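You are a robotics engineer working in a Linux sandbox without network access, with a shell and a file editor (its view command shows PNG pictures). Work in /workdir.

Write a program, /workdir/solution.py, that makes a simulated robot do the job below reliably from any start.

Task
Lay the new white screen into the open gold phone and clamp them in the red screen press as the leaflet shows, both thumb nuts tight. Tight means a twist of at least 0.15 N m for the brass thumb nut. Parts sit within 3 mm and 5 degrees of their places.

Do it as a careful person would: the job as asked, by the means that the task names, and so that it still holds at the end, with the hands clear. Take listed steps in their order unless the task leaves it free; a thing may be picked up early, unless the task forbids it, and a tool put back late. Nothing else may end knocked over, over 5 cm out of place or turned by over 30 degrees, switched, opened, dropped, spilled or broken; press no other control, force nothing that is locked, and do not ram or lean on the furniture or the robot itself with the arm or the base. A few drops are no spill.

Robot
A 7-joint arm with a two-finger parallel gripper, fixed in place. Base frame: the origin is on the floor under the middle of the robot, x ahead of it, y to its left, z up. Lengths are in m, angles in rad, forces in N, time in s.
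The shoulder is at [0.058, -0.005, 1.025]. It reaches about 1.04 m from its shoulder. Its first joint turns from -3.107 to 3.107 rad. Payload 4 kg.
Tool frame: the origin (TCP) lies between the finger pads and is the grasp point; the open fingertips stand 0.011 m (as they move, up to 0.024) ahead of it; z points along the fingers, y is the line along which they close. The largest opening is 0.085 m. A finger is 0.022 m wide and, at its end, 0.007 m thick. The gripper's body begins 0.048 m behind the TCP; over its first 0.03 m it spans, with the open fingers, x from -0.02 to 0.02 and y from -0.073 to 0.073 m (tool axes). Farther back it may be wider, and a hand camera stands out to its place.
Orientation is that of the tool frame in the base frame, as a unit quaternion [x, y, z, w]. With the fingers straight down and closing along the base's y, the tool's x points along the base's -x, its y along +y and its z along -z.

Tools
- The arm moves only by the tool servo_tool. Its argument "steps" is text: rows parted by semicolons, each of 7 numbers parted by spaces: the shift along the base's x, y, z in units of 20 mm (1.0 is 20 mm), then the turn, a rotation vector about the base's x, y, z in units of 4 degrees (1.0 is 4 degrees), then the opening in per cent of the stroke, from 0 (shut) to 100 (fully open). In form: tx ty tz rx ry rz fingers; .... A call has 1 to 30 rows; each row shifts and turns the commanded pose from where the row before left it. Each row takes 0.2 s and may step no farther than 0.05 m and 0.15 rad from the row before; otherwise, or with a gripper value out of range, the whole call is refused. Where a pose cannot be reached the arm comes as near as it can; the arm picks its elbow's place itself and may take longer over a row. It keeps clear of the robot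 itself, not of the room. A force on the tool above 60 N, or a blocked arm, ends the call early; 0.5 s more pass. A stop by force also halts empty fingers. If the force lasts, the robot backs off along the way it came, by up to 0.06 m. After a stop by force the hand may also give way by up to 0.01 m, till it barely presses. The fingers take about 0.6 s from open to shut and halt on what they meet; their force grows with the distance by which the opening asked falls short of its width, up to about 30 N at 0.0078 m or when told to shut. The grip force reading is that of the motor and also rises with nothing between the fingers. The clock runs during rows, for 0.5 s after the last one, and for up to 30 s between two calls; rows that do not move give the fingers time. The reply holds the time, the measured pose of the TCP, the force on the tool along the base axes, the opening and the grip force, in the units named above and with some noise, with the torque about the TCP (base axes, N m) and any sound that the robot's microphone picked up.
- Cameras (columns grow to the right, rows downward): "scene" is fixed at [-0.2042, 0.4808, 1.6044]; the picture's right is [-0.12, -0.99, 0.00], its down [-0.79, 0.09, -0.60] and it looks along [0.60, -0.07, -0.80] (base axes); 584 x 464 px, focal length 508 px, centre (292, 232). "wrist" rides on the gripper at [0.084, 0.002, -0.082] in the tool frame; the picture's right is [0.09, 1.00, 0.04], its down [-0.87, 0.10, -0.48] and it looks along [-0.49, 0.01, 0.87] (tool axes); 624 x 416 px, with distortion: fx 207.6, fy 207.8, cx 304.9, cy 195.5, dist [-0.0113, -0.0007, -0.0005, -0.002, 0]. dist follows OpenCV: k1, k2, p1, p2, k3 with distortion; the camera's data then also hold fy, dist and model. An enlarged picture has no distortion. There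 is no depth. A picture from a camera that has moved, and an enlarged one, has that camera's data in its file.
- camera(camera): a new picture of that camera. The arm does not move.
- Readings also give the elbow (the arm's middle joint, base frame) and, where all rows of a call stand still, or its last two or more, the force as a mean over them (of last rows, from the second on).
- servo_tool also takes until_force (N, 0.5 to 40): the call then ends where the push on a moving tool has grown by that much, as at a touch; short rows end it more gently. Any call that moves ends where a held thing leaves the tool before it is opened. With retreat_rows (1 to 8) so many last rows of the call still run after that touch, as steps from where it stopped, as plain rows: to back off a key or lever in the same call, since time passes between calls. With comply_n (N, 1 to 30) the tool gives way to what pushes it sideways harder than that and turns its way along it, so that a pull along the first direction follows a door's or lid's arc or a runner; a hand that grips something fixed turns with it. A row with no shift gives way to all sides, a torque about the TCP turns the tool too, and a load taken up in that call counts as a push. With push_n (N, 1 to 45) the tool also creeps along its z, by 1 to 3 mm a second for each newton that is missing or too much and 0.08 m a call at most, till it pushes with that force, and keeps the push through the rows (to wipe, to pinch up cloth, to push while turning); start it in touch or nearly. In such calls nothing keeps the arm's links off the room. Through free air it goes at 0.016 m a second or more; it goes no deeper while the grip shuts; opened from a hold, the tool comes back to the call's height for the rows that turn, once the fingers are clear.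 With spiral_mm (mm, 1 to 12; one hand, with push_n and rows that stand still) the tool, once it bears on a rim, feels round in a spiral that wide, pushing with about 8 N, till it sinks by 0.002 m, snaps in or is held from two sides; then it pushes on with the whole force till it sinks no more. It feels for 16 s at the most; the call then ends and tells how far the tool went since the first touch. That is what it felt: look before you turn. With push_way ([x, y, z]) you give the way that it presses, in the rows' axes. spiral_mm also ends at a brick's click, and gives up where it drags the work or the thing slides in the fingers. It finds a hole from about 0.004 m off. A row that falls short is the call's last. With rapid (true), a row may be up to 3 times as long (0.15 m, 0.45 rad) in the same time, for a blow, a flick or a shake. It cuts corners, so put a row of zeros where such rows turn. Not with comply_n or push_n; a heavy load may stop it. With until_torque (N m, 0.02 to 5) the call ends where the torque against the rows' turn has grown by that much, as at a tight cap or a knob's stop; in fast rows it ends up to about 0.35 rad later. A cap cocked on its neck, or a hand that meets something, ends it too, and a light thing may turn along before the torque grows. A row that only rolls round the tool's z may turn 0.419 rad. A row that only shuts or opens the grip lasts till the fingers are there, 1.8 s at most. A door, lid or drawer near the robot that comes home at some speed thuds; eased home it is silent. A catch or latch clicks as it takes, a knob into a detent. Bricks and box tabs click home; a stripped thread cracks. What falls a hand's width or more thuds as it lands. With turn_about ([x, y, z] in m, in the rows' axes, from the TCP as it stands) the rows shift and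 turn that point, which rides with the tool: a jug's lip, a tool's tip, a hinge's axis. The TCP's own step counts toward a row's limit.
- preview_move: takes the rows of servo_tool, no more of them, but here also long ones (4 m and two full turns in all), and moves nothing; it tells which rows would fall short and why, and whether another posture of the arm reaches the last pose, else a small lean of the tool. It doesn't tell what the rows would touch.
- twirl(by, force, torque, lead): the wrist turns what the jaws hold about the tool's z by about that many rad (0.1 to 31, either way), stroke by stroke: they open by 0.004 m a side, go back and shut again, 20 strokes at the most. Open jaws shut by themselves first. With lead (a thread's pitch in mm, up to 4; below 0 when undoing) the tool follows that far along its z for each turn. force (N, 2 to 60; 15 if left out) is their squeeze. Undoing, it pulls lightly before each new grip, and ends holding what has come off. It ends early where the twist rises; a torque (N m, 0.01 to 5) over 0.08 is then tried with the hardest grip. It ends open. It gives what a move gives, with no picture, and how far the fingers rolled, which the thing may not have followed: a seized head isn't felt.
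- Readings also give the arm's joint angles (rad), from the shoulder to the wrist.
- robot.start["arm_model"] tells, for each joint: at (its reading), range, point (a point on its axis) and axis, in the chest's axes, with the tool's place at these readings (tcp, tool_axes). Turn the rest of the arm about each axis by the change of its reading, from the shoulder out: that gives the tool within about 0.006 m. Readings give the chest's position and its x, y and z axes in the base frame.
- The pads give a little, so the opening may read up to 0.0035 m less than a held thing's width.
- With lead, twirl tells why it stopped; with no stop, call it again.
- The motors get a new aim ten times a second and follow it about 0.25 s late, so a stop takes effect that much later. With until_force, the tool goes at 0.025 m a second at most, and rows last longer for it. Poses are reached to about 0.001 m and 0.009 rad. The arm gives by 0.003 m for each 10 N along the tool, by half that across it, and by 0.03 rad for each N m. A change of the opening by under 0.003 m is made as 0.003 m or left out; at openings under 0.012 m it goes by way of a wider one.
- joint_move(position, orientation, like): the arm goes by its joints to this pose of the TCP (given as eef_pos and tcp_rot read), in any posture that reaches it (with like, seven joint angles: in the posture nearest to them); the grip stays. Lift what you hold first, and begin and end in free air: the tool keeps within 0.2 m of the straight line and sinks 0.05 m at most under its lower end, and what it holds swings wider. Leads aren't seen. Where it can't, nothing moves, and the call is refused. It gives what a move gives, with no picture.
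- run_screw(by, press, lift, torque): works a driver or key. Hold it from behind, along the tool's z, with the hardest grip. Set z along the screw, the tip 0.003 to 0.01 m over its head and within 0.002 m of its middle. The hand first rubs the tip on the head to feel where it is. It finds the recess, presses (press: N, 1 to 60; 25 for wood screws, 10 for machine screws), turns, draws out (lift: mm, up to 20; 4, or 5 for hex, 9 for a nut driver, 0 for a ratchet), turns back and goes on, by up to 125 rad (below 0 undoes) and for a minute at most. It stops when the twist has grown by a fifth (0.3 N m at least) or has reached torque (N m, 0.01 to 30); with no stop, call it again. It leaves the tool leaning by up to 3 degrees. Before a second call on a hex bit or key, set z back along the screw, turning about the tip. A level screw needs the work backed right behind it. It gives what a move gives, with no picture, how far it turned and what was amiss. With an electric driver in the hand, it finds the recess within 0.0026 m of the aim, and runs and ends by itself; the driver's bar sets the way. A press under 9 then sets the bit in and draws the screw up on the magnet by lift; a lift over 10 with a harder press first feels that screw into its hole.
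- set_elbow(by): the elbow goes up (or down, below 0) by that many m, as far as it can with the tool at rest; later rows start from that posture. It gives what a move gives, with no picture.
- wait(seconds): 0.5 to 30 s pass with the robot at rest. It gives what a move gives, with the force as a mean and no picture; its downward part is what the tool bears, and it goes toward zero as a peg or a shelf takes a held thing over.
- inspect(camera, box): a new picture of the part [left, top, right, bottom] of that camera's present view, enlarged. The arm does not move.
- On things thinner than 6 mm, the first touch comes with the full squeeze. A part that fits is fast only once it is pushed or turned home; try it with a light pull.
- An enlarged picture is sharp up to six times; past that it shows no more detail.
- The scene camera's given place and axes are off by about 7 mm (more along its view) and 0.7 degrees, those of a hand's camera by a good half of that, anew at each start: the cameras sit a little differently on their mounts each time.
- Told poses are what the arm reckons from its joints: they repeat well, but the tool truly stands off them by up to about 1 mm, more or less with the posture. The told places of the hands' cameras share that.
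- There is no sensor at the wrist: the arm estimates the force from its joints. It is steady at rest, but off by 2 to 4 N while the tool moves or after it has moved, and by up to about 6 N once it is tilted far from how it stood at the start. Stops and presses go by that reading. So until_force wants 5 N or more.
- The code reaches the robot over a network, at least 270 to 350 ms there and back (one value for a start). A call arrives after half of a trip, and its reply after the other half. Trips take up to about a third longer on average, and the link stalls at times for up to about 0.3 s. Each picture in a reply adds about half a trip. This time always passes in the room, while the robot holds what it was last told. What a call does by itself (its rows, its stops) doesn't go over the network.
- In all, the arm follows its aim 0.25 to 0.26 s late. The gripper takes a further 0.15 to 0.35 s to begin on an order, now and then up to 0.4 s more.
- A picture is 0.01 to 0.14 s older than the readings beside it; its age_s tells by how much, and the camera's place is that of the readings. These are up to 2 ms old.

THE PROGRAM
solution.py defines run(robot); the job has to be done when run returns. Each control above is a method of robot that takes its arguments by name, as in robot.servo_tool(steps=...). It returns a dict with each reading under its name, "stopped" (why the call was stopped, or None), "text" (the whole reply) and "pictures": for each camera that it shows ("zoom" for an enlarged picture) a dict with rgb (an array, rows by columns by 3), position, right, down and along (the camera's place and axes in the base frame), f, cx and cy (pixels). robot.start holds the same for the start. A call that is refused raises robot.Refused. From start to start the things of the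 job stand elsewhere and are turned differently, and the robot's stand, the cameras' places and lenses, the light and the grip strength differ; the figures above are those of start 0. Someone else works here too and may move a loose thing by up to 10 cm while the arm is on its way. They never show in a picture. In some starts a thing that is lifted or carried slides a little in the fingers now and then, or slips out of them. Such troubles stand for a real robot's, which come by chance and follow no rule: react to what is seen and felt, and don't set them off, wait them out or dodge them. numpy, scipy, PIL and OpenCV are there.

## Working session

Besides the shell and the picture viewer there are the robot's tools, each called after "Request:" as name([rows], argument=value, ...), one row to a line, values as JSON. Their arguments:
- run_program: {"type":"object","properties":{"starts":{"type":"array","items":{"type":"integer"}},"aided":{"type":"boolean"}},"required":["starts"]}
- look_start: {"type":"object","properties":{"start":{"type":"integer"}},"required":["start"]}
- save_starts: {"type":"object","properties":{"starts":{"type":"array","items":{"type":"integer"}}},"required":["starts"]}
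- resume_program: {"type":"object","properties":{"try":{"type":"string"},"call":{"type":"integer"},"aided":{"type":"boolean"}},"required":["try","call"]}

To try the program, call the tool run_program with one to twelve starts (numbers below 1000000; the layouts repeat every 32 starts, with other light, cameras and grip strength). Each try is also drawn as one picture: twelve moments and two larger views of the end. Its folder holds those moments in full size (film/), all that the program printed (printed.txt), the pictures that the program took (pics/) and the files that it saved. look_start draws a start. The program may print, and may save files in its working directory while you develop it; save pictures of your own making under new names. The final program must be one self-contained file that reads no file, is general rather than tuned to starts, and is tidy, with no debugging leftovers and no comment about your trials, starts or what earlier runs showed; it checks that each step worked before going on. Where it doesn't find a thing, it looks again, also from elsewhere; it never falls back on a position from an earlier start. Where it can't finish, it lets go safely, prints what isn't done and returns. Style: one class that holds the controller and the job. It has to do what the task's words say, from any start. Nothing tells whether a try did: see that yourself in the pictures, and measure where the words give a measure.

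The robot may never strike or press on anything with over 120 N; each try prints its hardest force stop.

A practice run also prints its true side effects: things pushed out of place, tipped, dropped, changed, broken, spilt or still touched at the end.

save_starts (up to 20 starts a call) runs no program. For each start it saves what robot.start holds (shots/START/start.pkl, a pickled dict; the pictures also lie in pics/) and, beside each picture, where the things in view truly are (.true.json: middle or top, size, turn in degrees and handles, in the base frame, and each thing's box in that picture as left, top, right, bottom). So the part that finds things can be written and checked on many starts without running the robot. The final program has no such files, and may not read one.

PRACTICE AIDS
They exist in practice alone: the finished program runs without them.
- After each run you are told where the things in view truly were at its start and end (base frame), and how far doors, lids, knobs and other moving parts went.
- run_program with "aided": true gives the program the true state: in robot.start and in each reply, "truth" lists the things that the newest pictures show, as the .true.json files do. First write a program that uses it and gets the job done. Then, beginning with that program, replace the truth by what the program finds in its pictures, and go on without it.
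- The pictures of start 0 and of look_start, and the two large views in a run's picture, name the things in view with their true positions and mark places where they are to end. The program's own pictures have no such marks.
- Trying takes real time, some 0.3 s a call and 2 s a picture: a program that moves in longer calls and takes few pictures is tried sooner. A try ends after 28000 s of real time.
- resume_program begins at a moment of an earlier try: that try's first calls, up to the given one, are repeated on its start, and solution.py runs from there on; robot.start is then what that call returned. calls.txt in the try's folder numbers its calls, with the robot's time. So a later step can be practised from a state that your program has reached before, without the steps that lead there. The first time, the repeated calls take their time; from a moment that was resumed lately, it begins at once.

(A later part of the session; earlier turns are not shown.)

Request:
run_program(starts=[158,159,160,161,162,163])

```text
start 158: the program ran to its end; ended at 1392 s after 456 calls; force stops 0; side effects: none; picture: runs/075_start158/film.png
truly, at the start (base frame, m): green silicone mould middle [0.368, 0.498, 0.787], turned 41.0 degrees; open gold phone middle [0.317, 0.572, 0.785], turned -145.0 degrees; new white screen middle [0.255, 0.628, 0.783], turned -151.0 degrees; blue foam pad middle [0.626, 0.178, 0.786], turned -134.0 degrees; silver pressure plate middle [0.576, 0.259, 0.785], turned 33.0 degrees; yellow cross bar middle [0.422, 0.353, 0.786], turned -51.0 degrees; white washer middle [0.698, 0.174, 0.784], turned -44.0 degrees; white washer middle [0.726, 0.141, 0.784], turned 128.0 degrees; brass thumb nut middle [0.717, 0.28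, 0.776], turned 80.0 degrees; brass thumb nut middle [0.736, 0.173, 0.782], turned 19.0 degrees
truly, at the end (base frame, m): green silicone mould middle [0.491, 0.399, 0.794], turned 131.0 degrees; open gold phone middle [0.491, 0.399, 0.799], turned -49.0 degrees; blue foam pad middle [0.491, 0.399, 0.808], turned -49.0 degrees; silver pressure plate middle [0.491, 0.4, 0.815], turned -49.0 degrees; yellow cross bar middle [0.491, 0.399, 0.823], turned -49.0 degrees; white washer middle [0.434, 0.464, 0.829], turned -43.0 degrees; white washer middle [0.547, 0.335, 0.83], turned 54.0 degrees; brass thumb nut middle [0.548, 0.334, 0.839], turned -136.0 degrees; brass thumb nut middle [0.435, 0.464, 0.839], turned 61.0 degrees; leaflet middle [0.59, 0.532, 0.902], turned -49.0 degrees; red screen press middle [0.491, 0.399, 0.814], turned -49.0 degrees; long black board middle [0.47, 0.381, 0.775], turned -49.0 degrees; white phone middle [0.383, 0.755, 0.773], turned 41.0 degrees; tester contact lid middle [0.692, 0.753, 0.846], turned to -0.0 degrees (shut 0.0, open 105.0); battery tester middle [0.68, 0.742, 0.81], turned -49.0 degrees; UV lamp start key middle [0.833, 0.456, 0.85], slid to -0.0 (shut 0.0, open 0.001)
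truly, parts that move: UV lamp start key slides from 0 (shut) to 1 (open) mm: -0 at the start, -0 to -0 on the way, -0 at the end; UV lamp drawer slides from 0 (shut) to 162 (open) mm: 0 at the start, 0 to 0 on the way, 0 at the end; ultrasonic bath start key slides from 0 (shut) to 1 (open) mm: -0 at the start, -0 to -0 on the way, -0 at the end; warming plate dial turns from 0 (shut) to 180 (open) degrees: 78.4 at the start, 78.4 to 78.4 on the way, 78.4 at the end; warming plate switch turns from -14 (shut) to 14 (open) degrees: -14 at the start, -14 to -14 on the way, -14 at the end; tester contact lid turns from 0 (shut) to 105 (open) degrees: -0 at the start, -0 to -0 on the way, -0 at the end
Trouble in laying the right washer: it slipped from the fingers.
Done: all parts are in the press and both nuts are tight.

start 159: the program ran to its end; ended at 1349 s after 455 calls; force stops 0; side effects: none; picture: runs/075_start159/film.png
truly, at the start (base frame, m): green silicone mould middle [0.39, 0.402, 0.786], turned 39.0 degrees; open gold phone middle [0.576, 0.153, 0.785], turned -134.0 degrees; new white screen middle [0.284, 0.534, 0.782], turned 41.0 degrees; blue foam pad middle [0.335, 0.47, 0.785], turned 30.0 degrees; silver pressure plate middle [0.636, 0.092, 0.784], turned 56.0 degrees; yellow cross bar middle [0.444, 0.247, 0.785], turned -51.0 degrees; white washer middle [0.704, 0.071, 0.784], turned 145.0 degrees; white washer middle [0.735, 0.035, 0.784], turned 99.0 degrees; brass thumb nut middle [0.398, 0.227, 0.776], turned 174.0 degrees; brass thumb nut middle [0.695, -0.011, 0.781], turned 28.0 degrees; long black board middle [0.487, 0.282, 0.775], turned -51.0 degrees; red screen press middle [0.508, 0.299,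 0.812], turned -51.0 degrees; leaflet middle [0.612, 0.428, 0.901], turned -51.0 degrees
truly, at the end (base frame, m): green silicone mould middle [0.509, 0.3, 0.794], turned -51.0 degrees; open gold phone middle [0.509, 0.299, 0.798], turned -51.0 degrees; blue foam pad middle [0.509, 0.3, 0.807], turned -51.0 degrees; silver pressure plate middle [0.509, 0.3, 0.814], turned 129.0 degrees; yellow cross bar middle [0.508, 0.3, 0.821], turned -51.0 degrees; white washer middle [0.456, 0.364, 0.828], turned -176.0 degrees; white washer middle [0.56, 0.233, 0.828], turned 99.0 degrees; brass thumb nut middle [0.561, 0.234, 0.838], turned 83.0 degrees; brass thumb nut middle [0.455, 0.365, 0.838], turned -77.0 degrees; red screen press middle [0.508, 0.299, 0.812], turned -51.0 degrees; long black board middle [0.487, 0.282, 0.775], turned -51.0 degrees; leaflet middle [0.612, 0.428, 0.901], turned -51.0 degrees; UV lamp start key middle [0.837, 0.363, 0.85], slid to -0.0 (shut 0.0, open 0.001); screen cloth middle [0.832, 0.21, 0.769], its own corners [[0.724, 0.22, 0.769], [0.82, 0.107, 0.769], [0.934, 0.2, 0.769], [0.839, 0.312, 0.769]], 100% lying open; UV lamp drawer middle [0.848, 0.464, 0.788], slid to 0.0 (shut 0.0, open 0.164); water bottle middle [0.945, 0.113, 0.854], turned -36.0 degrees
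truly, parts that move: UV lamp start key slides from 0 (shut) to 1 (open) mm: -0 at the start, -0 to -0 on the way, -0 at the end; UV lamp drawer slides from 0 (shut) to 164 (open) mm: 0 at the start, 0 to 0 on the way, 0 at the end; ultrasonic bath start key slides from 0 (shut) to 1 (open) mm: -0 at the start, -0 to -0 on the way, -0 at the end; warming plate switch turns from -14 (shut) to 14 (open) degrees: -14 at the start, -14 to -14 on the way, -14 at the end; warming plate dial turns from 0 (shut) to 180 (open) degrees: 159.3 at the start, 159.3 to 159.3 on the way, 159.3 at the end
Trouble in laying the gold phone: it slipped from the fingers.
Trouble in laying the new screen: it slipped from the fingers.
Trouble in laying the new screen: it slipped from the fingers.
Done: all parts are in the press and both nuts are tight.

start 160: the program ran to its end; ended at 3243 s after 1059 calls; force stops 0; side effects: none; picture: runs/075_start160/film.png
truly, at the start (base frame, m): green silicone mould middle [0.274, 0.553, 0.779], turned 45.0 degrees; open gold phone middle [0.482, 0.322, 0.777], turned 61.0 degrees; new white screen middle [0.155, 0.676, 0.775], turned 33.0 degrees; blue foam pad middle [0.197, 0.607, 0.778], turned 23.0 degrees; silver pressure plate middle [0.549, 0.275, 0.777], turned -128.0 degrees; yellow cross bar middle [0.344, 0.403, 0.778], turned -45.0 degrees; white washer middle [0.624, 0.26, 0.776], turned -36.0 degrees; white washer middle [0.651, 0.224, 0.776], turned 120.0 degrees; brass thumb nut middle [0.666, 0.326, 0.769], turned -169.0 degrees; brass thumb nut middle [0.613, 0.086, 0.769], turned -10.0 degrees; long black board middle [0.384, 0.444, 0.768], turned -45.0 degrees; red screen press middle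 [0.404, 0.464, 0.806], turned -45.0 degrees; leaflet middle [0.493, 0.603, 0.894], turned -45.0 degrees
truly, at the end (base frame, m): green silicone mould middle [0.404, 0.464, 0.787], turned 135.0 degrees; open gold phone middle [0.404, 0.464, 0.792], turned -45.0 degrees; blue foam pad middle [0.405, 0.464, 0.801], turned -45.0 degrees; silver pressure plate middle [0.405, 0.465, 0.808], turned -45.0 degrees; yellow cross bar middle [0.404, 0.463, 0.815], turned -45.0 degrees; white washer middle [0.465, 0.403, 0.822], turned -36.0 degrees; white washer middle [0.343, 0.524, 0.822], turned 165.0 degrees; brass thumb nut middle [0.343, 0.524, 0.832], turned 67.0 degrees; brass thumb nut middle [0.465, 0.402, 0.832], turned -152.0 degrees; red screen press middle [0.404, 0.463, 0.806], turned -45.0 degrees; long black board middle [0.383, 0.443, 0.768], turned -45.0 degrees; leaflet middle [0.493, 0.603, 0.894], turned -45.0 degrees; water bottle cap middle [0.773, 0.27, 0.928], turned -43.0 degrees; screen cloth middle [0.735, 0.409, 0.762], its own corners [[0.627, 0.407, 0.762], [0.734, 0.306, 0.762], [0.838, 0.41, 0.762], [0.731, 0.511, 0.762]], 100% lying open; water bottle middle [0.773, 0.27, 0.847], turned -43.0 degrees
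truly, parts that move: warming plate switch turns from -14 (shut) to 14 (open) degrees: -14 at the start, -14 to -14 on the way, -14 at the end; ultrasonic bath lid turns from 0 (shut) to 105 (open) degrees: -0 at the start, -0 to -0 on the way, -0 at the end; ultrasonic bath start key slides from 0 (shut) to 1 (open) mm: -0 at the start, -0 to -0 on the way, -0 at the end; UV lamp start key slides from 0 (shut) to 1 (open) mm: -0 at the start, -0 to -0 on the way, -0 at the end; warming plate dial turns from 0 (shut) to 180 (open) degrees: 106.6 at the start, 106.6 to 106.6 on the way, 106.6 at the end
Trouble in laying the foam pad: it slipped from the fingers.
Trouble in laying the foam pad: the fingers do not get round it.
Trouble in laying the foam pad: the fingers do not get round it.
Trouble in laying the foam pad: the fingers do not get round it.
Trouble in laying the foam pad: the fingers missed it.
Trouble in laying the foam pad: the fingers missed it.
Trouble in laying the foam pad: the fingers do not get round it.
Trouble in laying the foam pad: the fingers do not get round it.
Trouble in laying the cross bar: the fingers do not get round it.
Trouble in laying the cross bar: the fingers missed it.
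Trouble in laying the cross bar: the fingers do not get round it.
Trouble in laying the cross bar: the fingers do not get round it.
Trouble in laying the cross bar: the fingers do not get round it.
Trouble in laying the cross bar: the fingers do not get round it.
Trouble in laying the cross bar: the fingers do not get round it.
Trouble in laying the cross bar: the fingers do not get round it.
Done: all parts are in the press and both nuts are tight.

start 161: the program ran to its end; ended at 2251 s after 649 calls; force stops 0; side effects: none; picture: runs/075_start161/film.png
truly, at the start (base frame, m): green silicone mould middle [0.308, 0.571, 0.781], turned 46.0 degrees; open gold phone middle [0.582, 0.31, 0.779], turned 68.0 degrees; new white screen middle [0.19, 0.69, 0.777], turned 69.0 degrees; blue foam pad middle [0.527, 0.376, 0.78], turned 60.0 degrees; silver pressure plate middle [0.252, 0.628, 0.779], turned 61.0 degrees; yellow cross bar middle [0.373, 0.424, 0.78], turned -44.0 degrees; white washer middle [0.65, 0.294, 0.778], turned 148.0 degrees; white washer middle [0.68, 0.261, 0.778], turned 150.0 degrees; brass thumb nut middle [0.591, 0.211, 0.776], turned 75.0 degrees; brass thumb nut middle [0.719, 0.283, 0.776], turned 141.0 degrees; long black board middle [0.414, 0.466, 0.77], turned -44.0 degrees; red screen press middle [0.435, 0.487, 0.804], turned -44.0 degrees
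truly, at the end (base frame, m): green silicone mould middle [0.435, 0.488, 0.787], turned 135.0 degrees; open gold phone middle [0.435, 0.488, 0.791], turned -45.0 degrees; new white screen middle [0.435, 0.488, 0.794], turned 135.0 degrees; blue foam pad middle [0.435, 0.487, 0.799], turned 135.0 degrees; silver pressure plate middle [0.435, 0.488, 0.805], turned 135.0 degrees; yellow cross bar middle [0.435, 0.487, 0.812], turned -45.0 degrees; white washer middle [0.381, 0.542, 0.818], turned 131.0 degrees; brass thumb nut middle [0.49, 0.434, 0.827], turned -19.0 degrees; brass thumb nut middle [0.38, 0.541, 0.827], turned -14.0 degrees; leaflet middle [0.522, 0.626, 0.896], turned -44.0 degrees; red screen press middle [0.435, 0.487, 0.804], turned -45.0 degrees; long black board middle [0.414, 0.466, 0.77], turned -44.0 degrees; white phone middle [0.297, 0.833, 0.767], turned 46.0 degrees; UV lamp start key middle [0.753, 0.588, 0.844], slid to -0.0 (shut 0.0, open 0.001); tester contact lid middle [0.613, 0.863, 0.836], turned to -0.0 degrees (shut 0.0, open 105.0); battery tester middle [0.603, 0.851, 0.802], turned -41.0 degrees
truly, parts that move: UV lamp start key slides from 0 (shut) to 1 (open) mm: -0 at the start, -0 to -0 on the way, -0 at the end; ultrasonic bath lid turns from 0 (shut) to 105 (open) degrees: -0 at the start, -0 to -0 on the way, -0 at the end; ultrasonic bath start key slides from 0 (shut) to 1 (open) mm: -0 at the start, -0 to -0 on the way, -0 at the end; warming plate dial turns from 0 (shut) to 180 (open) degrees: 172.8 at the start, 172.8 to 172.8 on the way, 172.8 at the end; warming plate switch turns from -14 (shut) to 14 (open) degrees: -14 at the start, -14 to -14 on the way, -14 at the end; UV lamp drawer slides from 0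 (shut) to 163 (open) mm: 0 at the start, 0 to 0 on the way, 0 at the end; tester contact lid turns from 0 (shut) to 105 (open) degrees: -0 at the start, -0 to -0 on the way, -0 at the end
Trouble in laying the new screen: it slipped from the fingers.
Trouble in laying the new screen: it slipped from the fingers.
Trouble in laying the pressure plate: it slipped from the fingers.
Done: all parts are in the press and both nuts are tight.

start 162: the program ran to its end; ended at 1313 s after 423 calls; force stops 0; side effects: none; picture: runs/075_start162/film.png
truly, at the start (base frame, m): green silicone mould middle [0.267, 0.47, 0.787], turned 50.0 degrees; open gold phone middle [0.557, 0.215, 0.786], turned 42.0 degrees; new white screen middle [0.132, 0.58, 0.784], turned 56.0 degrees; blue foam pad middle [0.178, 0.51, 0.786], turned -124.0 degrees; silver pressure plate middle [0.503, 0.276, 0.785], turned -135.0 degrees; yellow cross bar middle [0.348, 0.329, 0.786], turned -40.0 degrees; white washer middle [0.633, 0.215, 0.785], turned 155.0 degrees; white washer middle [0.67, 0.184, 0.785], turned -42.0 degrees; brass thumb nut middle [0.422, 0.207, 0.777], turned -152.0 degrees; brass thumb nut middle [0.578, 0.078, 0.777], turned 158.0 degrees
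truly, at the end (base frame, m): green silicone mould middle [0.402, 0.396, 0.795], turned -40.0 degrees; open gold phone middle [0.402, 0.395, 0.8], turned -40.0 degrees; blue foam pad middle [0.402, 0.396, 0.809], turned -40.0 degrees; silver pressure plate middle [0.402, 0.396, 0.816], turned 140.0 degrees; yellow cross bar middle [0.402, 0.396, 0.823], turned -40.0 degrees; white washer middle [0.336, 0.45, 0.83], turned -170.0 degrees; white washer middle [0.468, 0.34, 0.83], turned -22.0 degrees; brass thumb nut middle [0.336, 0.45, 0.84], turned -15.0 degrees; brass thumb nut middle [0.468, 0.34, 0.84], turned -60.0 degrees; red screen press middle [0.402, 0.395, 0.814], turned -40.0 degrees; long black board middle [0.384, 0.373, 0.776], turned -40.0 degrees; leaflet middle [0.478, 0.542, 0.902], turned -40.0 degrees; screen cloth middle [0.736, 0.372, 0.771], its own corners [[0.629, 0.36, 0.771], [0.745, 0.269, 0.771], [0.839, 0.382, 0.771], [0.723, 0.473, 0.771]], 100% lying open; water bottle cap middle [0.877, 0.311, 0.937], turned 5.0 degrees; UV curing lamp middle [0.736, 0.647, 0.822], turned -42.0 degrees; water bottle middle [0.877, 0.311, 0.856], turned 5.0 degrees
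truly, parts that move: UV lamp start key slides from 0 (shut) to 1 (open) mm: -0 at the start, -0 to -0 on the way, -0 at the end; UV lamp drawer slides from 0 (shut) to 164 (open) mm: 0 at the start, 0 to 0 on the way, 0 at the end; ultrasonic bath start key slides from 0 (shut) to 1 (open) mm: -0 at the start, -0 to -0 on the way, -0 at the end; warming plate dial turns from 0 (shut) to 180 (open) degrees: 133.5 at the start, 133.5 to 133.5 on the way, 133.5 at the end; warming plate switch turns from -14 (shut) to 14 (open) degrees: -14 at the start, -14 to -14 on the way, -14 at the end
Done: all parts are in the press and both nuts are tight.

start 163: the program ran to its end; ended at 1621 s after 533 calls; force stops 0; side effects: none; picture: runs/075_start163/film.png
truly, at the start (base frame, m): green silicone mould middle [0.453, 0.441, 0.77], turned 41.0 degrees; open gold phone middle [0.406, 0.504, 0.769], turned -133.0 degrees; new white screen middle [0.34, 0.568, 0.767], turned 51.0 degrees; blue foam pad middle [0.64, 0.201, 0.769], turned -129.0 degrees; silver pressure plate middle [0.713, 0.142, 0.768], turned -142.0 degrees; yellow cross bar middle [0.519, 0.274, 0.769], turned 127.0 degrees; white washer middle [0.784, 0.118, 0.768], turned 140.0 degrees; white washer middle [0.816, 0.088, 0.768], turned -66.0 degrees; brass thumb nut middle [0.683, 0.028, 0.76], turned 73.0 degrees; brass thumb nut middle [0.57, 0.15, 0.76], turned 156.0 degrees
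truly, at the end (base frame, m): green silicone mould middle [0.578, 0.342, 0.778], turned -49.0 degrees; open gold phone middle [0.578, 0.342, 0.783], turned -49.0 degrees; blue foam pad middle [0.579, 0.342, 0.791], turned -49.0 degrees; silver pressure plate middle [0.578, 0.342, 0.798], turned 131.0 degrees; yellow cross bar middle [0.578, 0.342, 0.805], turned 131.0 degrees; white washer middle [0.632, 0.278, 0.812], turned 128.0 degrees; white washer middle [0.523, 0.405, 0.812], turned -64.0 degrees; brass thumb nut middle [0.523, 0.405, 0.822], turned -104.0 degrees; brass thumb nut middle [0.633, 0.278, 0.822], turned 57.0 degrees; red screen press middle [0.578, 0.342, 0.797], turned -49.0 degrees; long black board middle [0.557, 0.323, 0.759], turned -49.0 degrees; leaflet middle [0.676, 0.474, 0.886], turned -49.0 degrees; UV lamp start key middle [0.904, 0.422, 0.832], slid to -0.0 (shut 0.0, open 0.001); screen cloth middle [0.904, 0.265, 0.754], its own corners [[0.796, 0.27, 0.754], [0.896, 0.162, 0.754], [1.007, 0.259, 0.754], [0.907, 0.367, 0.754]], 100% lying open; UV lamp drawer middle [0.911, 0.52, 0.772], slid to 0.0 (shut 0.0, open 0.159); water bottle middle [1.027, 0.199, 0.839], turned -34.0 degrees
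truly, parts that move: UV lamp start key slides from 0 (shut) to 1 (open) mm: -0 at the start, -0 to -0 on the way, -0 at the end; UV lamp drawer slides from 0 (shut) to 159 (open) mm: 0 at the start, 0 to 0 on the way, 0 at the end; ultrasonic bath lid turns from 0 (shut) to 105 (open) degrees: -0 at the start, -0 to -0 on the way, -0 at the end; ultrasonic bath start key slides from 0 (shut) to 1 (open) mm: -0 at the start, -0 to -0 on the way, -0 at the end; warming plate dial turns from 0 (shut) to 180 (open) degrees: 120.2 at the start, 120.2 to 120.2 on the way, 120.2 at the end
Trouble in laying the pressure plate: it slipped from the fingers.
Trouble in laying the left washer: it slipped from the fingers.
Trouble in laying the left thumb nut: it slipped from the fingers.
Trouble in laying the right thumb nut: it slipped from the fingers.
Done: all parts are in the press and both nuts are tight.
```

View /workdir/runs/075_start160/film.png

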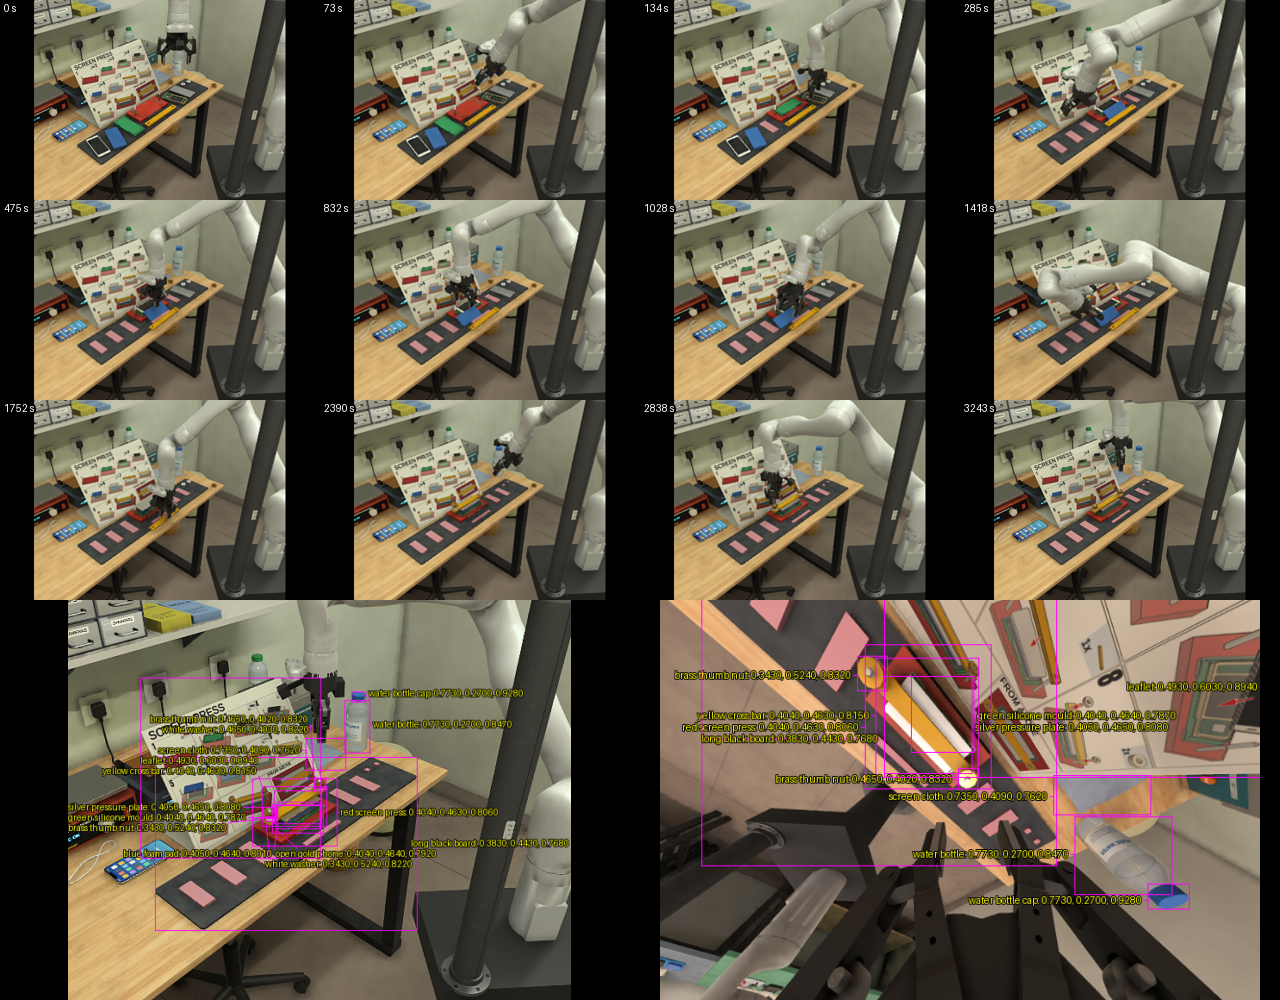

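Request:
run_program(starts=[164,165,166,167,168,169])

```text
start 164: the program ran to its end; ended at 2123 s after 678 calls; force stops 0; side effects: none; picture: runs/076_start164/film.png
truly, at the start (base frame, m): green silicone mould middle [0.359, 0.429, 0.787], turned 47.0 degrees; open gold phone middle [0.647, 0.153, 0.785], turned 53.0 degrees; new white screen middle [0.228, 0.554, 0.783], turned -109.0 degrees; blue foam pad middle [0.595, 0.198, 0.786], turned -126.0 degrees; silver pressure plate middle [0.296, 0.489, 0.785], turned -142.0 degrees; yellow cross bar middle [0.453, 0.265, 0.786], turned -30.0 degrees; white washer middle [0.724, 0.138, 0.785], turned 120.0 degrees; white washer middle [0.757, 0.107, 0.785], turned -55.0 degrees; brass thumb nut middle [0.674, 0.012, 0.779], turned -52.0 degrees; brass thumb nut middle [0.783, 0.192, 0.776], turned -85.0 degrees; long black board middle [0.474, 0.321, 0.776], turned -43.0 degrees; red screen press middle [0.493, 0.342, 0.81], turned -43.0 degrees; leaflet middle [0.578, 0.483, 0.902], turned -43.0 degrees
truly, at the end (base frame, m): green silicone mould middle [0.494, 0.343, 0.793], turned -44.0 degrees; open gold phone middle [0.494, 0.343, 0.797], turned -44.0 degrees; blue foam pad middle [0.494, 0.342, 0.805], turned 136.0 degrees; silver pressure plate middle [0.493, 0.342, 0.812], turned 136.0 degrees; yellow cross bar middle [0.494, 0.342, 0.819], turned -44.0 degrees; white washer middle [0.55, 0.288, 0.825], turned -51.0 degrees; brass thumb nut middle [0.438, 0.396, 0.834], turned 123.0 degrees; brass thumb nut middle [0.55, 0.289, 0.834], turned 134.0 degrees; red screen press middle [0.494, 0.343, 0.81], turned -44.0 degrees; long black board middle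 [0.474, 0.322, 0.776], turned -43.0 degrees; leaflet middle [0.578, 0.483, 0.902], turned -43.0 degrees; UV lamp start key middle [0.8, 0.449, 0.848], slid to -0.0 (shut 0.0, open 0.001); screen cloth middle [0.825, 0.297, 0.77], its own corners [[0.718, 0.292, 0.77], [0.828, 0.194, 0.77], [0.929, 0.301, 0.77], [0.819, 0.4, 0.77]], 100% lying open; water bottle cap middle [0.928, 0.219, 0.937], turned -21.0 degrees; UV lamp drawer middle [0.799, 0.547, 0.788], slid to 0.0 (shut 0.0, open 0.158); water bottle middle [0.928, 0.219, 0.855], turned -21.0 degrees
truly, parts that move: UV lamp start key slides from 0 (shut) to 1 (open) mm: -0 at the start, -0 to -0 on the way, -0 at the end; UV lamp drawer slides from 0 (shut) to 158 (open) mm: 0 at the start, 0 to 0 on the way, 0 at the end; ultrasonic bath start key slides from 0 (shut) to 1 (open) mm: -0 at the start, -0 to -0 on the way, -0 at the end; warming plate switch turns from -14 (shut) to 14 (open) degrees: -14 at the start, -14 to -14 on the way, -14 at the end; warming plate dial turns from 0 (shut) to 180 (open) degrees: 86.1 at the start, 86.1 to 86.1 on the way, 86.1 at the end
Trouble in laying the new screen: it slipped from the fingers.
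Trouble in laying the new screen: the fingers missed it.
Trouble in laying the new screen: the fingers missed it.
Trouble in laying the new screen: the fingers missed it.
Trouble in laying the new screen: the fingers missed it.
Trouble in laying the new screen: the gold phone under it has to be looked at again.
Trouble in laying the new screen: it slipped from the fingers.
Done: all parts are in the press and both nuts are tight.

start 165: the program ran to its end; ended at 1213 s after 398 calls; force stops 0; side effects: none; picture: runs/076_start165/film.png
truly, at the start (base frame, m): green silicone mould middle [0.285, 0.524, 0.775], turned 40.0 degrees; open gold phone middle [0.485, 0.283, 0.773], turned -140.0 degrees; new white screen middle [0.172, 0.656, 0.771], turned -153.0 degrees; blue foam pad middle [0.542, 0.233, 0.774], turned -142.0 degrees; silver pressure plate middle [0.23, 0.592, 0.773], turned -146.0 degrees; yellow cross bar middle [0.341, 0.367, 0.774], turned -50.0 degrees; white washer middle [0.609, 0.193, 0.772], turned -46.0 degrees; white washer middle [0.636, 0.157, 0.772], turned -75.0 degrees; brass thumb nut middle [0.432, 0.181, 0.765], turned 59.0 degrees; brass thumb nut middle [0.645, 0.237, 0.765], turned -24.0 degrees; long black board middle [0.385, 0.403, 0.763], turned -50.0 degrees; red screen press middle [0.407, 0.422, 0.803], turned -50.0 degrees; leaflet middle [0.509, 0.552, 0.89], turned -50.0 degrees
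truly, at the end (base frame, m): green silicone mould middle [0.407, 0.422, 0.783], turned 130.0 degrees; open gold phone middle [0.407, 0.422, 0.788], turned -50.0 degrees; blue foam pad middle [0.407, 0.422, 0.797], turned -51.0 degrees; silver pressure plate middle [0.406, 0.423, 0.805], turned -50.0 degrees; yellow cross bar middle [0.407, 0.422, 0.812], turned -50.0 degrees; white washer middle [0.35, 0.491, 0.819], turned -38.0 degrees; white washer middle [0.463, 0.353, 0.819], turned -50.0 degrees; brass thumb nut middle [0.464, 0.353, 0.83], turned 24.0 degrees; brass thumb nut middle [0.35, 0.49, 0.83], turned -90.0 degrees; leaflet middle [0.509, 0.552, 0.89], turned -50.0 degrees; red screen press middle [0.407, 0.422, 0.803], turned -50.0 degrees; long black board middle [0.385, 0.403, 0.763], turned -50.0 degrees; white phone middle [0.306, 0.78, 0.761], turned 40.0 degrees; warming plate switch middle [0.45, 0.831, 0.794], turned to -14.0 degrees (shut -14.0, open 14.0); warming plate dial middle [0.411, 0.868, 0.794], turned to 14.3 degrees (shut 0.0, open 180.0); tester contact lid middle [0.634, 0.788, 0.831], turned to -0.0 degrees (shut 0.0, open 105.0)
truly, parts that move: warming plate switch turns from -14 (shut) to 14 (open) degrees: -14 at the start, -14 to -14 on the way, -14 at the end; ultrasonic bath start key slides from 0 (shut) to 1 (open) mm: -0 at the start, -0 to -0 on the way, -0 at the end; ultrasonic bath lid turns from 0 (shut) to 105 (open) degrees: -0 at the start, -0 to -0 on the way, -0 at the end; UV lamp start key slides from 0 (shut) to 1 (open) mm: -0 at the start, -0 to -0 on the way, -0 at the end; warming plate dial turns from 0 (shut) to 180 (open) degrees: 14.3 at the start, 14.3 to 14.3 on the way, 14.3 at the end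; tester contact lid turns from 0 (shut) to 105 (open) degrees: -0 at the start, -0 to -0 on the way, -0 at the end
Done: all parts are in the press and both nuts are tight.

start 166: the program ran to its end; ended at 1277 s after 414 calls; force stops 0; side effects: none; picture: runs/076_start166/film.png
truly, at the start (base frame, m): green silicone mould middle [0.469, 0.418, 0.775], turned 39.0 degrees; open gold phone middle [0.698, 0.098, 0.774], turned 41.0 degrees; new white screen middle [0.364, 0.548, 0.772], turned -132.0 degrees; blue foam pad middle [0.649, 0.176, 0.775], turned -149.0 degrees; silver pressure plate middle [0.412, 0.487, 0.774], turned -130.0 degrees; yellow cross bar middle [0.521, 0.263, 0.775], turned -58.0 degrees; white washer middle [0.782, 0.095, 0.773], turned 103.0 degrees; white washer middle [0.812, 0.057, 0.773], turned 147.0 degrees; brass thumb nut middle [0.614, 0.076, 0.765], turned -133.0 degrees; brass thumb nut middle [0.827, 0.002, 0.765], turned 18.0 degrees
truly, at the end (base frame, m): green silicone mould middle [0.588, 0.318, 0.783], turned -51.0 degrees; open gold phone middle [0.588, 0.318, 0.788], turned -51.0 degrees; blue foam pad middle [0.588, 0.318, 0.797], turned 129.0 degrees; silver pressure plate middle [0.588, 0.318, 0.804], turned -51.0 degrees; yellow cross bar middle [0.588, 0.319, 0.811], turned -51.0 degrees; white washer middle [0.641, 0.251, 0.818], turned 157.0 degrees; brass thumb nut middle [0.534, 0.384, 0.828], turned 110.0 degrees; brass thumb nut middle [0.642, 0.251, 0.827], turned -85.0 degrees; red screen press middle [0.588, 0.318, 0.802], turned -51.0 degrees; long black board middle [0.566, 0.3, 0.764], turned -51.0 degrees; leaflet middle [0.69, 0.447, 0.89], turned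 -51.0 degrees; UV lamp start key middle [0.915, 0.384, 0.838], slid to -0.0 (shut 0.0, open 0.001); screen cloth middle [0.911, 0.23, 0.758], its own corners [[0.804, 0.239, 0.758], [0.9, 0.127, 0.758], [1.014, 0.22, 0.758], [0.918, 0.332, 0.758]], 100% lying open; water bottle cap middle [1.01, 0.137, 0.925], turned -27.0 degrees; water bottle middle [1.01, 0.137, 0.843], turned -27.0 degrees; UV lamp drawer middle [0.926, 0.484, 0.777], slid to 0.0 (shut 0.0, open 0.162)
truly, parts that move: UV lamp start key slides from 0 (shut) to 1 (open) mm: -0 at the start, -0 to -0 on the way, -0 at the end; UV lamp drawer slides from 0 (shut) to 162 (open) mm: 0 at the start, 0 to 0 on the way, 0 at the end; ultrasonic bath lid turns from 0 (shut) to 105 (open) degrees: -0 at the start, -0 to -0 on the way, -0 at the end; ultrasonic bath start key slides from 0 (shut) to 1 (open) mm: -0 at the start, -0 to -0 on the way, -0 at the end; warming plate switch turns from -14 (shut) to 14 (open) degrees: -14 at the start, -14 to -14 on the way, -14 at the end; warming plate dial turns from 0 (shut) to 180 (open) degrees: 168.7 at the start, 168.7 to 168.7 on the way, 168.7 at the end
Done: all parts are in the press and both nuts are tight.

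start 167: the program ran to its end; ended at 3631 s after 952 calls; force stops 0; side effects: none; picture: runs/076_start167/film.png
truly, at the start (base frame, m): green silicone mould middle [0.293, 0.518, 0.783], turned 43.0 degrees; open gold phone middle [0.57, 0.226, 0.782], turned -158.0 degrees; new white screen middle [0.177, 0.645, 0.78], turned -128.0 degrees; blue foam pad middle [0.508, 0.303, 0.782], turned 32.0 degrees; silver pressure plate middle [0.233, 0.58, 0.782], turned -135.0 degrees; yellow cross bar middle [0.361, 0.364, 0.782], turned -47.0 degrees; white washer middle [0.644, 0.203, 0.781], turned 107.0 degrees; white washer middle [0.671, 0.17, 0.781], turned -37.0 degrees; brass thumb nut middle [0.605, 0.102, 0.779], turned 118.0 degrees; brass thumb nut middle [0.757, 0.185, 0.773], turned 89.0 degrees
truly, at the end (base frame, m): green silicone mould middle [0.423, 0.421, 0.79], turned 133.0 degrees; open gold phone middle [0.423, 0.421, 0.794], turned -47.0 degrees; blue foam pad middle [0.423, 0.422, 0.802], turned -47.0 degrees; silver pressure plate middle [0.423, 0.422, 0.809], turned -47.0 degrees; yellow cross bar middle [0.423, 0.421, 0.816], turned -47.0 degrees; white washer middle [0.476, 0.363, 0.822], turned 119.0 degrees; white washer middle [0.368, 0.479, 0.822], turned -25.0 degrees; brass thumb nut middle [0.477, 0.363, 0.831], turned 18.0 degrees; brass thumb nut middle [0.368, 0.48, 0.831], turned -36.0 degrees; red screen press middle [0.422, 0.422, 0.808], turned -47.0 degrees; long black board middle [0.402, 0.402, 0.772], turned -47.0 degrees; leaflet middle [0.516, 0.558, 0.899], turned -47.0 degrees; UV lamp start key middle [0.761, 0.501, 0.842], slid to -0.0 (shut 0.0, open 0.001); screen cloth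 middle [0.752, 0.357, 0.767], its own corners [[0.644, 0.359, 0.767], [0.748, 0.254, 0.767], [0.855, 0.355, 0.767], [0.751, 0.46, 0.767]], 100% lying open; water bottle cap middle [0.857, 0.274, 0.933], turned -67.0 degrees; UV lamp drawer middle [0.757, 0.596, 0.784], slid to 0.0 (shut 0.0, open 0.154)
truly, parts that move: UV lamp start key slides from 0 (shut) to 1 (open) mm: -0 at the start, -0 to -0 on the way, -0 at the end; UV lamp drawer slides from 0 (shut) to 154 (open) mm: 0 at the start, 0 to 0 on the way, 0 at the end; ultrasonic bath lid turns from 0 (shut) to 105 (open) degrees: -0 at the start, -0 to -0 on the way, -0 at the end; ultrasonic bath start key slides from 0 (shut) to 1 (open) mm: -0 at the start, -0 to -0 on the way, -0 at the end; warming plate switch turns from -14 (shut) to 14 (open) degrees: -14 at the start, -14 to -14 on the way, -14 at the end; warming plate dial turns from 0 (shut) to 180 (open) degrees: 85.7 at the start, 85.7 to 85.7 on the way, 85.7 at the end
Trouble in laying the silicone mould: it does not go down into its place.
Trouble in laying the new screen: it slipped from the fingers.
Trouble in laying the new screen: it slipped from the fingers.
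Trouble in laying the new screen: the fingers missed it.
Trouble in laying the new screen: the fingers missed it.
Trouble in laying the new screen: the fingers missed it.
Trouble in laying the cross bar: it slipped from the fingers.
Trouble in laying the right thumb nut: it slipped from the fingers.
Trouble in laying the right thumb nut: it slipped from the fingers.
Done: all parts are in the press and both nuts are tight.

start 168: the program ran to its end; ended at 1391 s after 456 calls; force stops 0; side effects: none; picture: runs/076_start168/film.png
truly, at the start (base frame, m): green silicone mould middle [0.322, 0.542, 0.781], turned 51.0 degrees; open gold phone middle [0.626, 0.295, 0.78], turned -140.0 degrees; new white screen middle [0.189, 0.655, 0.778], turned 52.0 degrees; blue foam pad middle [0.235, 0.583, 0.78], turned 64.0 degrees; silver pressure plate middle [0.56, 0.346, 0.779], turned 33.0 degrees; yellow cross bar middle [0.404, 0.401, 0.78], turned -39.0 degrees; white washer middle [0.696, 0.285, 0.779], turned -49.0 degrees; white washer middle [0.729, 0.259, 0.779], turned 156.0 degrees; brass thumb nut middle [0.82, 0.237, 0.771], turned 19.0 degrees; brass thumb nut middle [0.508, 0.251, 0.771], turned 151.0 degrees; long black board middle [0.44, 0.446, 0.77], turned -39.0 degrees; red screen press middle [0.459, 0.468, 0.805], turned -39.0 degrees; leaflet middle [0.533, 0.615, 0.897], turned -39.0 degrees
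truly, at the end (base frame, m): green silicone mould middle [0.458, 0.467, 0.788], turned -39.0 degrees; open gold phone middle [0.459, 0.467, 0.792], turned -39.0 degrees; new white screen middle [0.458, 0.467, 0.795], turned 141.0 degrees; blue foam pad middle [0.459, 0.469, 0.8], turned 141.0 degrees; silver pressure plate middle [0.459, 0.468, 0.807], turned -39.0 degrees; yellow cross bar middle [0.458, 0.468, 0.814], turned -39.0 degrees; white washer middle [0.398, 0.517, 0.82], turned -16.0 degrees; white washer middle [0.519, 0.419, 0.82], turned -150.0 degrees; brass thumb nut middle [0.519, 0.418, 0.829], turned 156.0 degrees; brass thumb nut middle [0.398, 0.518, 0.829], turned -107.0 degrees; red screen press middle [0.458, 0.468, 0.805], turned -39.0 degrees; long black board middle [0.44, 0.446, 0.77], turned -39.0 degrees; leaflet middle [0.533, 0.615, 0.897], turned -39.0 degrees; screen cloth middle [0.793, 0.446, 0.765], its own corners [[0.686, 0.434, 0.765], [0.802, 0.343, 0.765], [0.895, 0.457, 0.765], [0.779, 0.548, 0.765]], 100% lying open; water bottle cap middle [0.879, 0.359, 0.931], turned -73.0 degrees; water bottle middle [0.879, 0.359, 0.85], turned -73.0 degrees
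truly, parts that move: warming plate switch turns from -14 (shut) to 14 (open) degrees: -14 at the start, -14 to -14 on the way, -14 at the end; ultrasonic bath start key slides from 0 (shut) to 1 (open) mm: -0 at the start, -0 to -0 on the way, -0 at the end; ultrasonic bath lid turns from 0 (shut) to 105 (open) degrees: -0 at the start, -0 to -0 on the way, -0 at the end; UV lamp start key slides from 0 (shut) to 1 (open) mm: -0 at the start, -0 to -0 on the way, -0 at the end; warming plate dial turns from 0 (shut) to 180 (open) degrees: 137 at the start, 137 to 137 on the way, 137 at the end
Trouble in laying the right washer: it slipped from the fingers.
Trouble in laying the right washer: the fingers missed it.
Done: all parts are in the press and both nuts are tight.

start 169: the program ran to its end; ended at 1250 s after 414 calls; force stops 0; side effects: none; picture: runs/076_start169/film.png
truly, at the start (base frame, m): green silicone mould middle [0.233, 0.488, 0.783], turned 51.0 degrees; open gold phone middle [0.564, 0.219, 0.782], turned 78.0 degrees; new white screen middle [0.094, 0.6, 0.78], turned 38.0 degrees; blue foam pad middle [0.176, 0.555, 0.783], turned -124.0 degrees; silver pressure plate middle [0.481, 0.286, 0.781], turned 66.0 degrees; yellow cross bar middle [0.319, 0.342, 0.783], turned -39.0 degrees; white washer middle [0.623, 0.218, 0.781], turned 135.0 degrees; white washer middle [0.655, 0.192, 0.781], turned -29.0 degrees; brass thumb nut middle [0.707, 0.212, 0.777], turned -157.0 degrees; brass thumb nut middle [0.262, 0.322, 0.774], turned -99.0 degrees; red screen press middle [0.374, 0.41, 0.811], turned -39.0 degrees; long black board middle [0.356, 0.387, 0.772], turned -39.0 degrees; leaflet middle [0.449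, 0.556, 0.899], turned -39.0 degrees
truly, at the end (base frame, m): green silicone mould middle [0.374, 0.41, 0.792], turned 141.0 degrees; open gold phone middle [0.374, 0.41, 0.797], turned -39.0 degrees; blue foam pad middle [0.374, 0.409, 0.806], turned -39.0 degrees; silver pressure plate middle [0.374, 0.409, 0.813], turned 141.0 degrees; yellow cross bar middle [0.374, 0.409, 0.821], turned -39.0 degrees; white washer middle [0.306, 0.464, 0.828], turned 141.0 degrees; white washer middle [0.441, 0.354, 0.827], turned -24.0 degrees; brass thumb nut middle [0.442, 0.354, 0.838], turned -74.0 degrees; brass thumb nut middle [0.306, 0.465, 0.838], turned -10.0 degrees; red screen press middle [0.374, 0.41, 0.811], turned -39.0 degrees; long black board middle [0.356, 0.387, 0.772], turned -39.0 degrees; leaflet middle [0.449, 0.556, 0.899], turned -39.0 degrees; screen cloth middle [0.708, 0.388, 0.767], its own corners [[0.601, 0.375, 0.767], [0.718, 0.285, 0.767], [0.811, 0.398, 0.767], [0.695, 0.489, 0.767]], 100% lying open; UV lamp start key middle [0.718, 0.55, 0.842], slid to -0.0 (shut 0.0, open 0.001); water bottle cap middle [0.843, 0.328, 0.933], turned -21.0 degrees; water bottle middle [0.843, 0.328, 0.852], turned -21.0 degrees
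truly, parts that move: UV lamp start key slides from 0 (shut) to 1 (open) mm: -0 at the start, -0 to -0 on the way, -0 at the end; UV lamp drawer slides from 0 (shut) to 153 (open) mm: 0 at the start, 0 to 0 on the way, 0 at the end; ultrasonic bath start key slides from 0 (shut) to 1 (open) mm: -0 at the start, -0 to -0 on the way, -0 at the end; warming plate dial turns from 0 (shut) to 180 (open) degrees: 142.3 at the start, 142.3 to 142.3 on the way, 142.3 at the end; ultrasonic bath lid turns from 0 (shut) to 105 (open) degrees: -0 at the start, -0 to -0 on the way, -0 at the end
Done: all parts are in the press and both nuts are tight.
```

```bash
cd /workdir && cmp solution.py dev/final_c.py && echo same && wc -l solution.py && ls runs | tail -14 && cat dev/mont.py && for r in runs/07[56]_*; do echo $r $(ls $r/pics/*.png | wc -l) $(ls $r/pics/*_zoom.png | wc -l); done
```

```text
same
1498 solution.py
073_start126
074_start109
075_start158
075_start159
075_start160
075_start161
075_start162
075_start163
076_start164
076_start165
076_start166
076_start167
076_start168
076_start169
import sys,cv2,numpy as np
run,cols=sys.argv[1],int(sys.argv[2]); W=1800//cols; H=W*2//3; T=[]
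for n in sys.argv[3:]:
    im=cv2.imread(f'/workdir/runs/{run}/pics/{n}_zoom.png'); s=min(W/im.shape[1],H/im.shape[0])
    im=cv2.resize(im,None,fx=s,fy=s,interpolation=cv2.INTER_AREA)[:H,:W]; t=np.zeros((H,W,3),np.uint8); t[:im.shape[0],:im.shape[1]]=im
    cv2.putText(t,n,(4,22),0,.7,(0,255,255),2); T.append(t)
T+=[0*T[0]]*(-len(T)%cols)
cv2.imwrite('/workdir/v/a.png',np.vstack([np.hstack(T[i:i+cols]) for i in range(0,len(T),cols)]))
runs/075_start158 143 140
runs/075_start159 141 138
runs/075_start160 286 283
runs/075_start161 225 222
runs/075_start162 135 132
runs/075_start163 164 161
runs/076_start164 193 190
runs/076_start165 126 123
runs/076_start166 131 128
runs/076_start167 322 319
runs/076_start168 143 140
runs/076_start169 130 127
```

```bash
cd /workdir && for r in runs/07[56]_*; do echo "== $r"; ls $r; cat $r/printed.txt | tail -40; done | head -300
```

```text
== runs/075_start158
calls.txt
film
film.png
pics
printed.txt
solution.py
Trouble in laying the right washer: it slipped from the fingers.
Done: all parts are in the press and both nuts are tight.
== runs/075_start159
calls.txt
film
film.png
pics
printed.txt
solution.py
Trouble in laying the gold phone: it slipped from the fingers.
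Trouble in laying the new screen: it slipped from the fingers.
Trouble in laying the new screen: it slipped from the fingers.
Done: all parts are in the press and both nuts are tight.
== runs/075_start160
calls.txt
film
film.png
pics
printed.txt
solution.py
Trouble in laying the foam pad: it slipped from the fingers.
Trouble in laying the foam pad: the fingers do not get round it.
Trouble in laying the foam pad: the fingers do not get round it.
Trouble in laying the foam pad: the fingers do not get round it.
Trouble in laying the foam pad: the fingers missed it.
Trouble in laying the foam pad: the fingers missed it.
Trouble in laying the foam pad: the fingers do not get round it.
Trouble in laying the foam pad: the fingers do not get round it.
Trouble in laying the cross bar: the fingers do not get round it.
Trouble in laying the cross bar: the fingers missed it.
Trouble in laying the cross bar: the fingers do not get round it.
Trouble in laying the cross bar: the fingers do not get round it.
Trouble in laying the cross bar: the fingers do not get round it.
Trouble in laying the cross bar: the fingers do not get round it.
Trouble in laying the cross bar: the fingers do not get round it.
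Trouble in laying the cross bar: the fingers do not get round it.
Done: all parts are in the press and both nuts are tight.
== runs/075_start161
calls.txt
film
film.png
pics
printed.txt
solution.py
Trouble in laying the new screen: it slipped from the fingers.
Trouble in laying the new screen: it slipped from the fingers.
Trouble in laying the pressure plate: it slipped from the fingers.
Done: all parts are in the press and both nuts are tight.
== runs/075_start162
calls.txt
film
film.png
pics
printed.txt
solution.py
Done: all parts are in the press and both nuts are tight.
== runs/075_start163
calls.txt
film
film.png
pics
printed.txt
solution.py
Trouble in laying the pressure plate: it slipped from the fingers.
Trouble in laying the left washer: it slipped from the fingers.
Trouble in laying the left thumb nut: it slipped from the fingers.
Trouble in laying the right thumb nut: it slipped from the fingers.
Done: all parts are in the press and both nuts are tight.
== runs/076_start164
calls.txt
film
film.png
pics
printed.txt
solution.py
Trouble in laying the new screen: it slipped from the fingers.
Trouble in laying the new screen: the fingers missed it.
Trouble in laying the new screen: the fingers missed it.
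Trouble in laying the new screen: the fingers missed it.
Trouble in laying the new screen: the fingers missed it.
Trouble in laying the new screen: the gold phone under it has to be looked at again.
Trouble in laying the new screen: it slipped from the fingers.
Done: all parts are in the press and both nuts are tight.
== runs/076_start165
calls.txt
film
film.png
pics
printed.txt
solution.py
Done: all parts are in the press and both nuts are tight.
== runs/076_start166
calls.txt
film
film.png
pics
printed.txt
solution.py
Done: all parts are in the press and both nuts are tight.
== runs/076_start167
calls.txt
film
film.png
pics
printed.txt
solution.py
Trouble in laying the silicone mould: it does not go down into its place.
Trouble in laying the new screen: it slipped from the fingers.
Trouble in laying the new screen: it slipped from the fingers.
Trouble in laying the new screen: the fingers missed it.
Trouble in laying the new screen: the fingers missed it.
Trouble in laying the new screen: the fingers missed it.
Trouble in laying the cross bar: it slipped from the fingers.
Trouble in laying the right thumb nut: it slipped from the fingers.
Trouble in laying the right thumb nut: it slipped from the fingers.
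Done: all parts are in the press and both nuts are tight.
== runs/076_start168
calls.txt
film
film.png
pics
printed.txt
solution.py
Trouble in laying the right washer: it slipped from the fingers.
Trouble in laying the right washer: the fingers missed it.
Done: all parts are in the press and both nuts are tight.
== runs/076_start169
calls.txt
film
film.png
pics
printed.txt
solution.py
Done: all parts are in the press and both nuts are tight.
```

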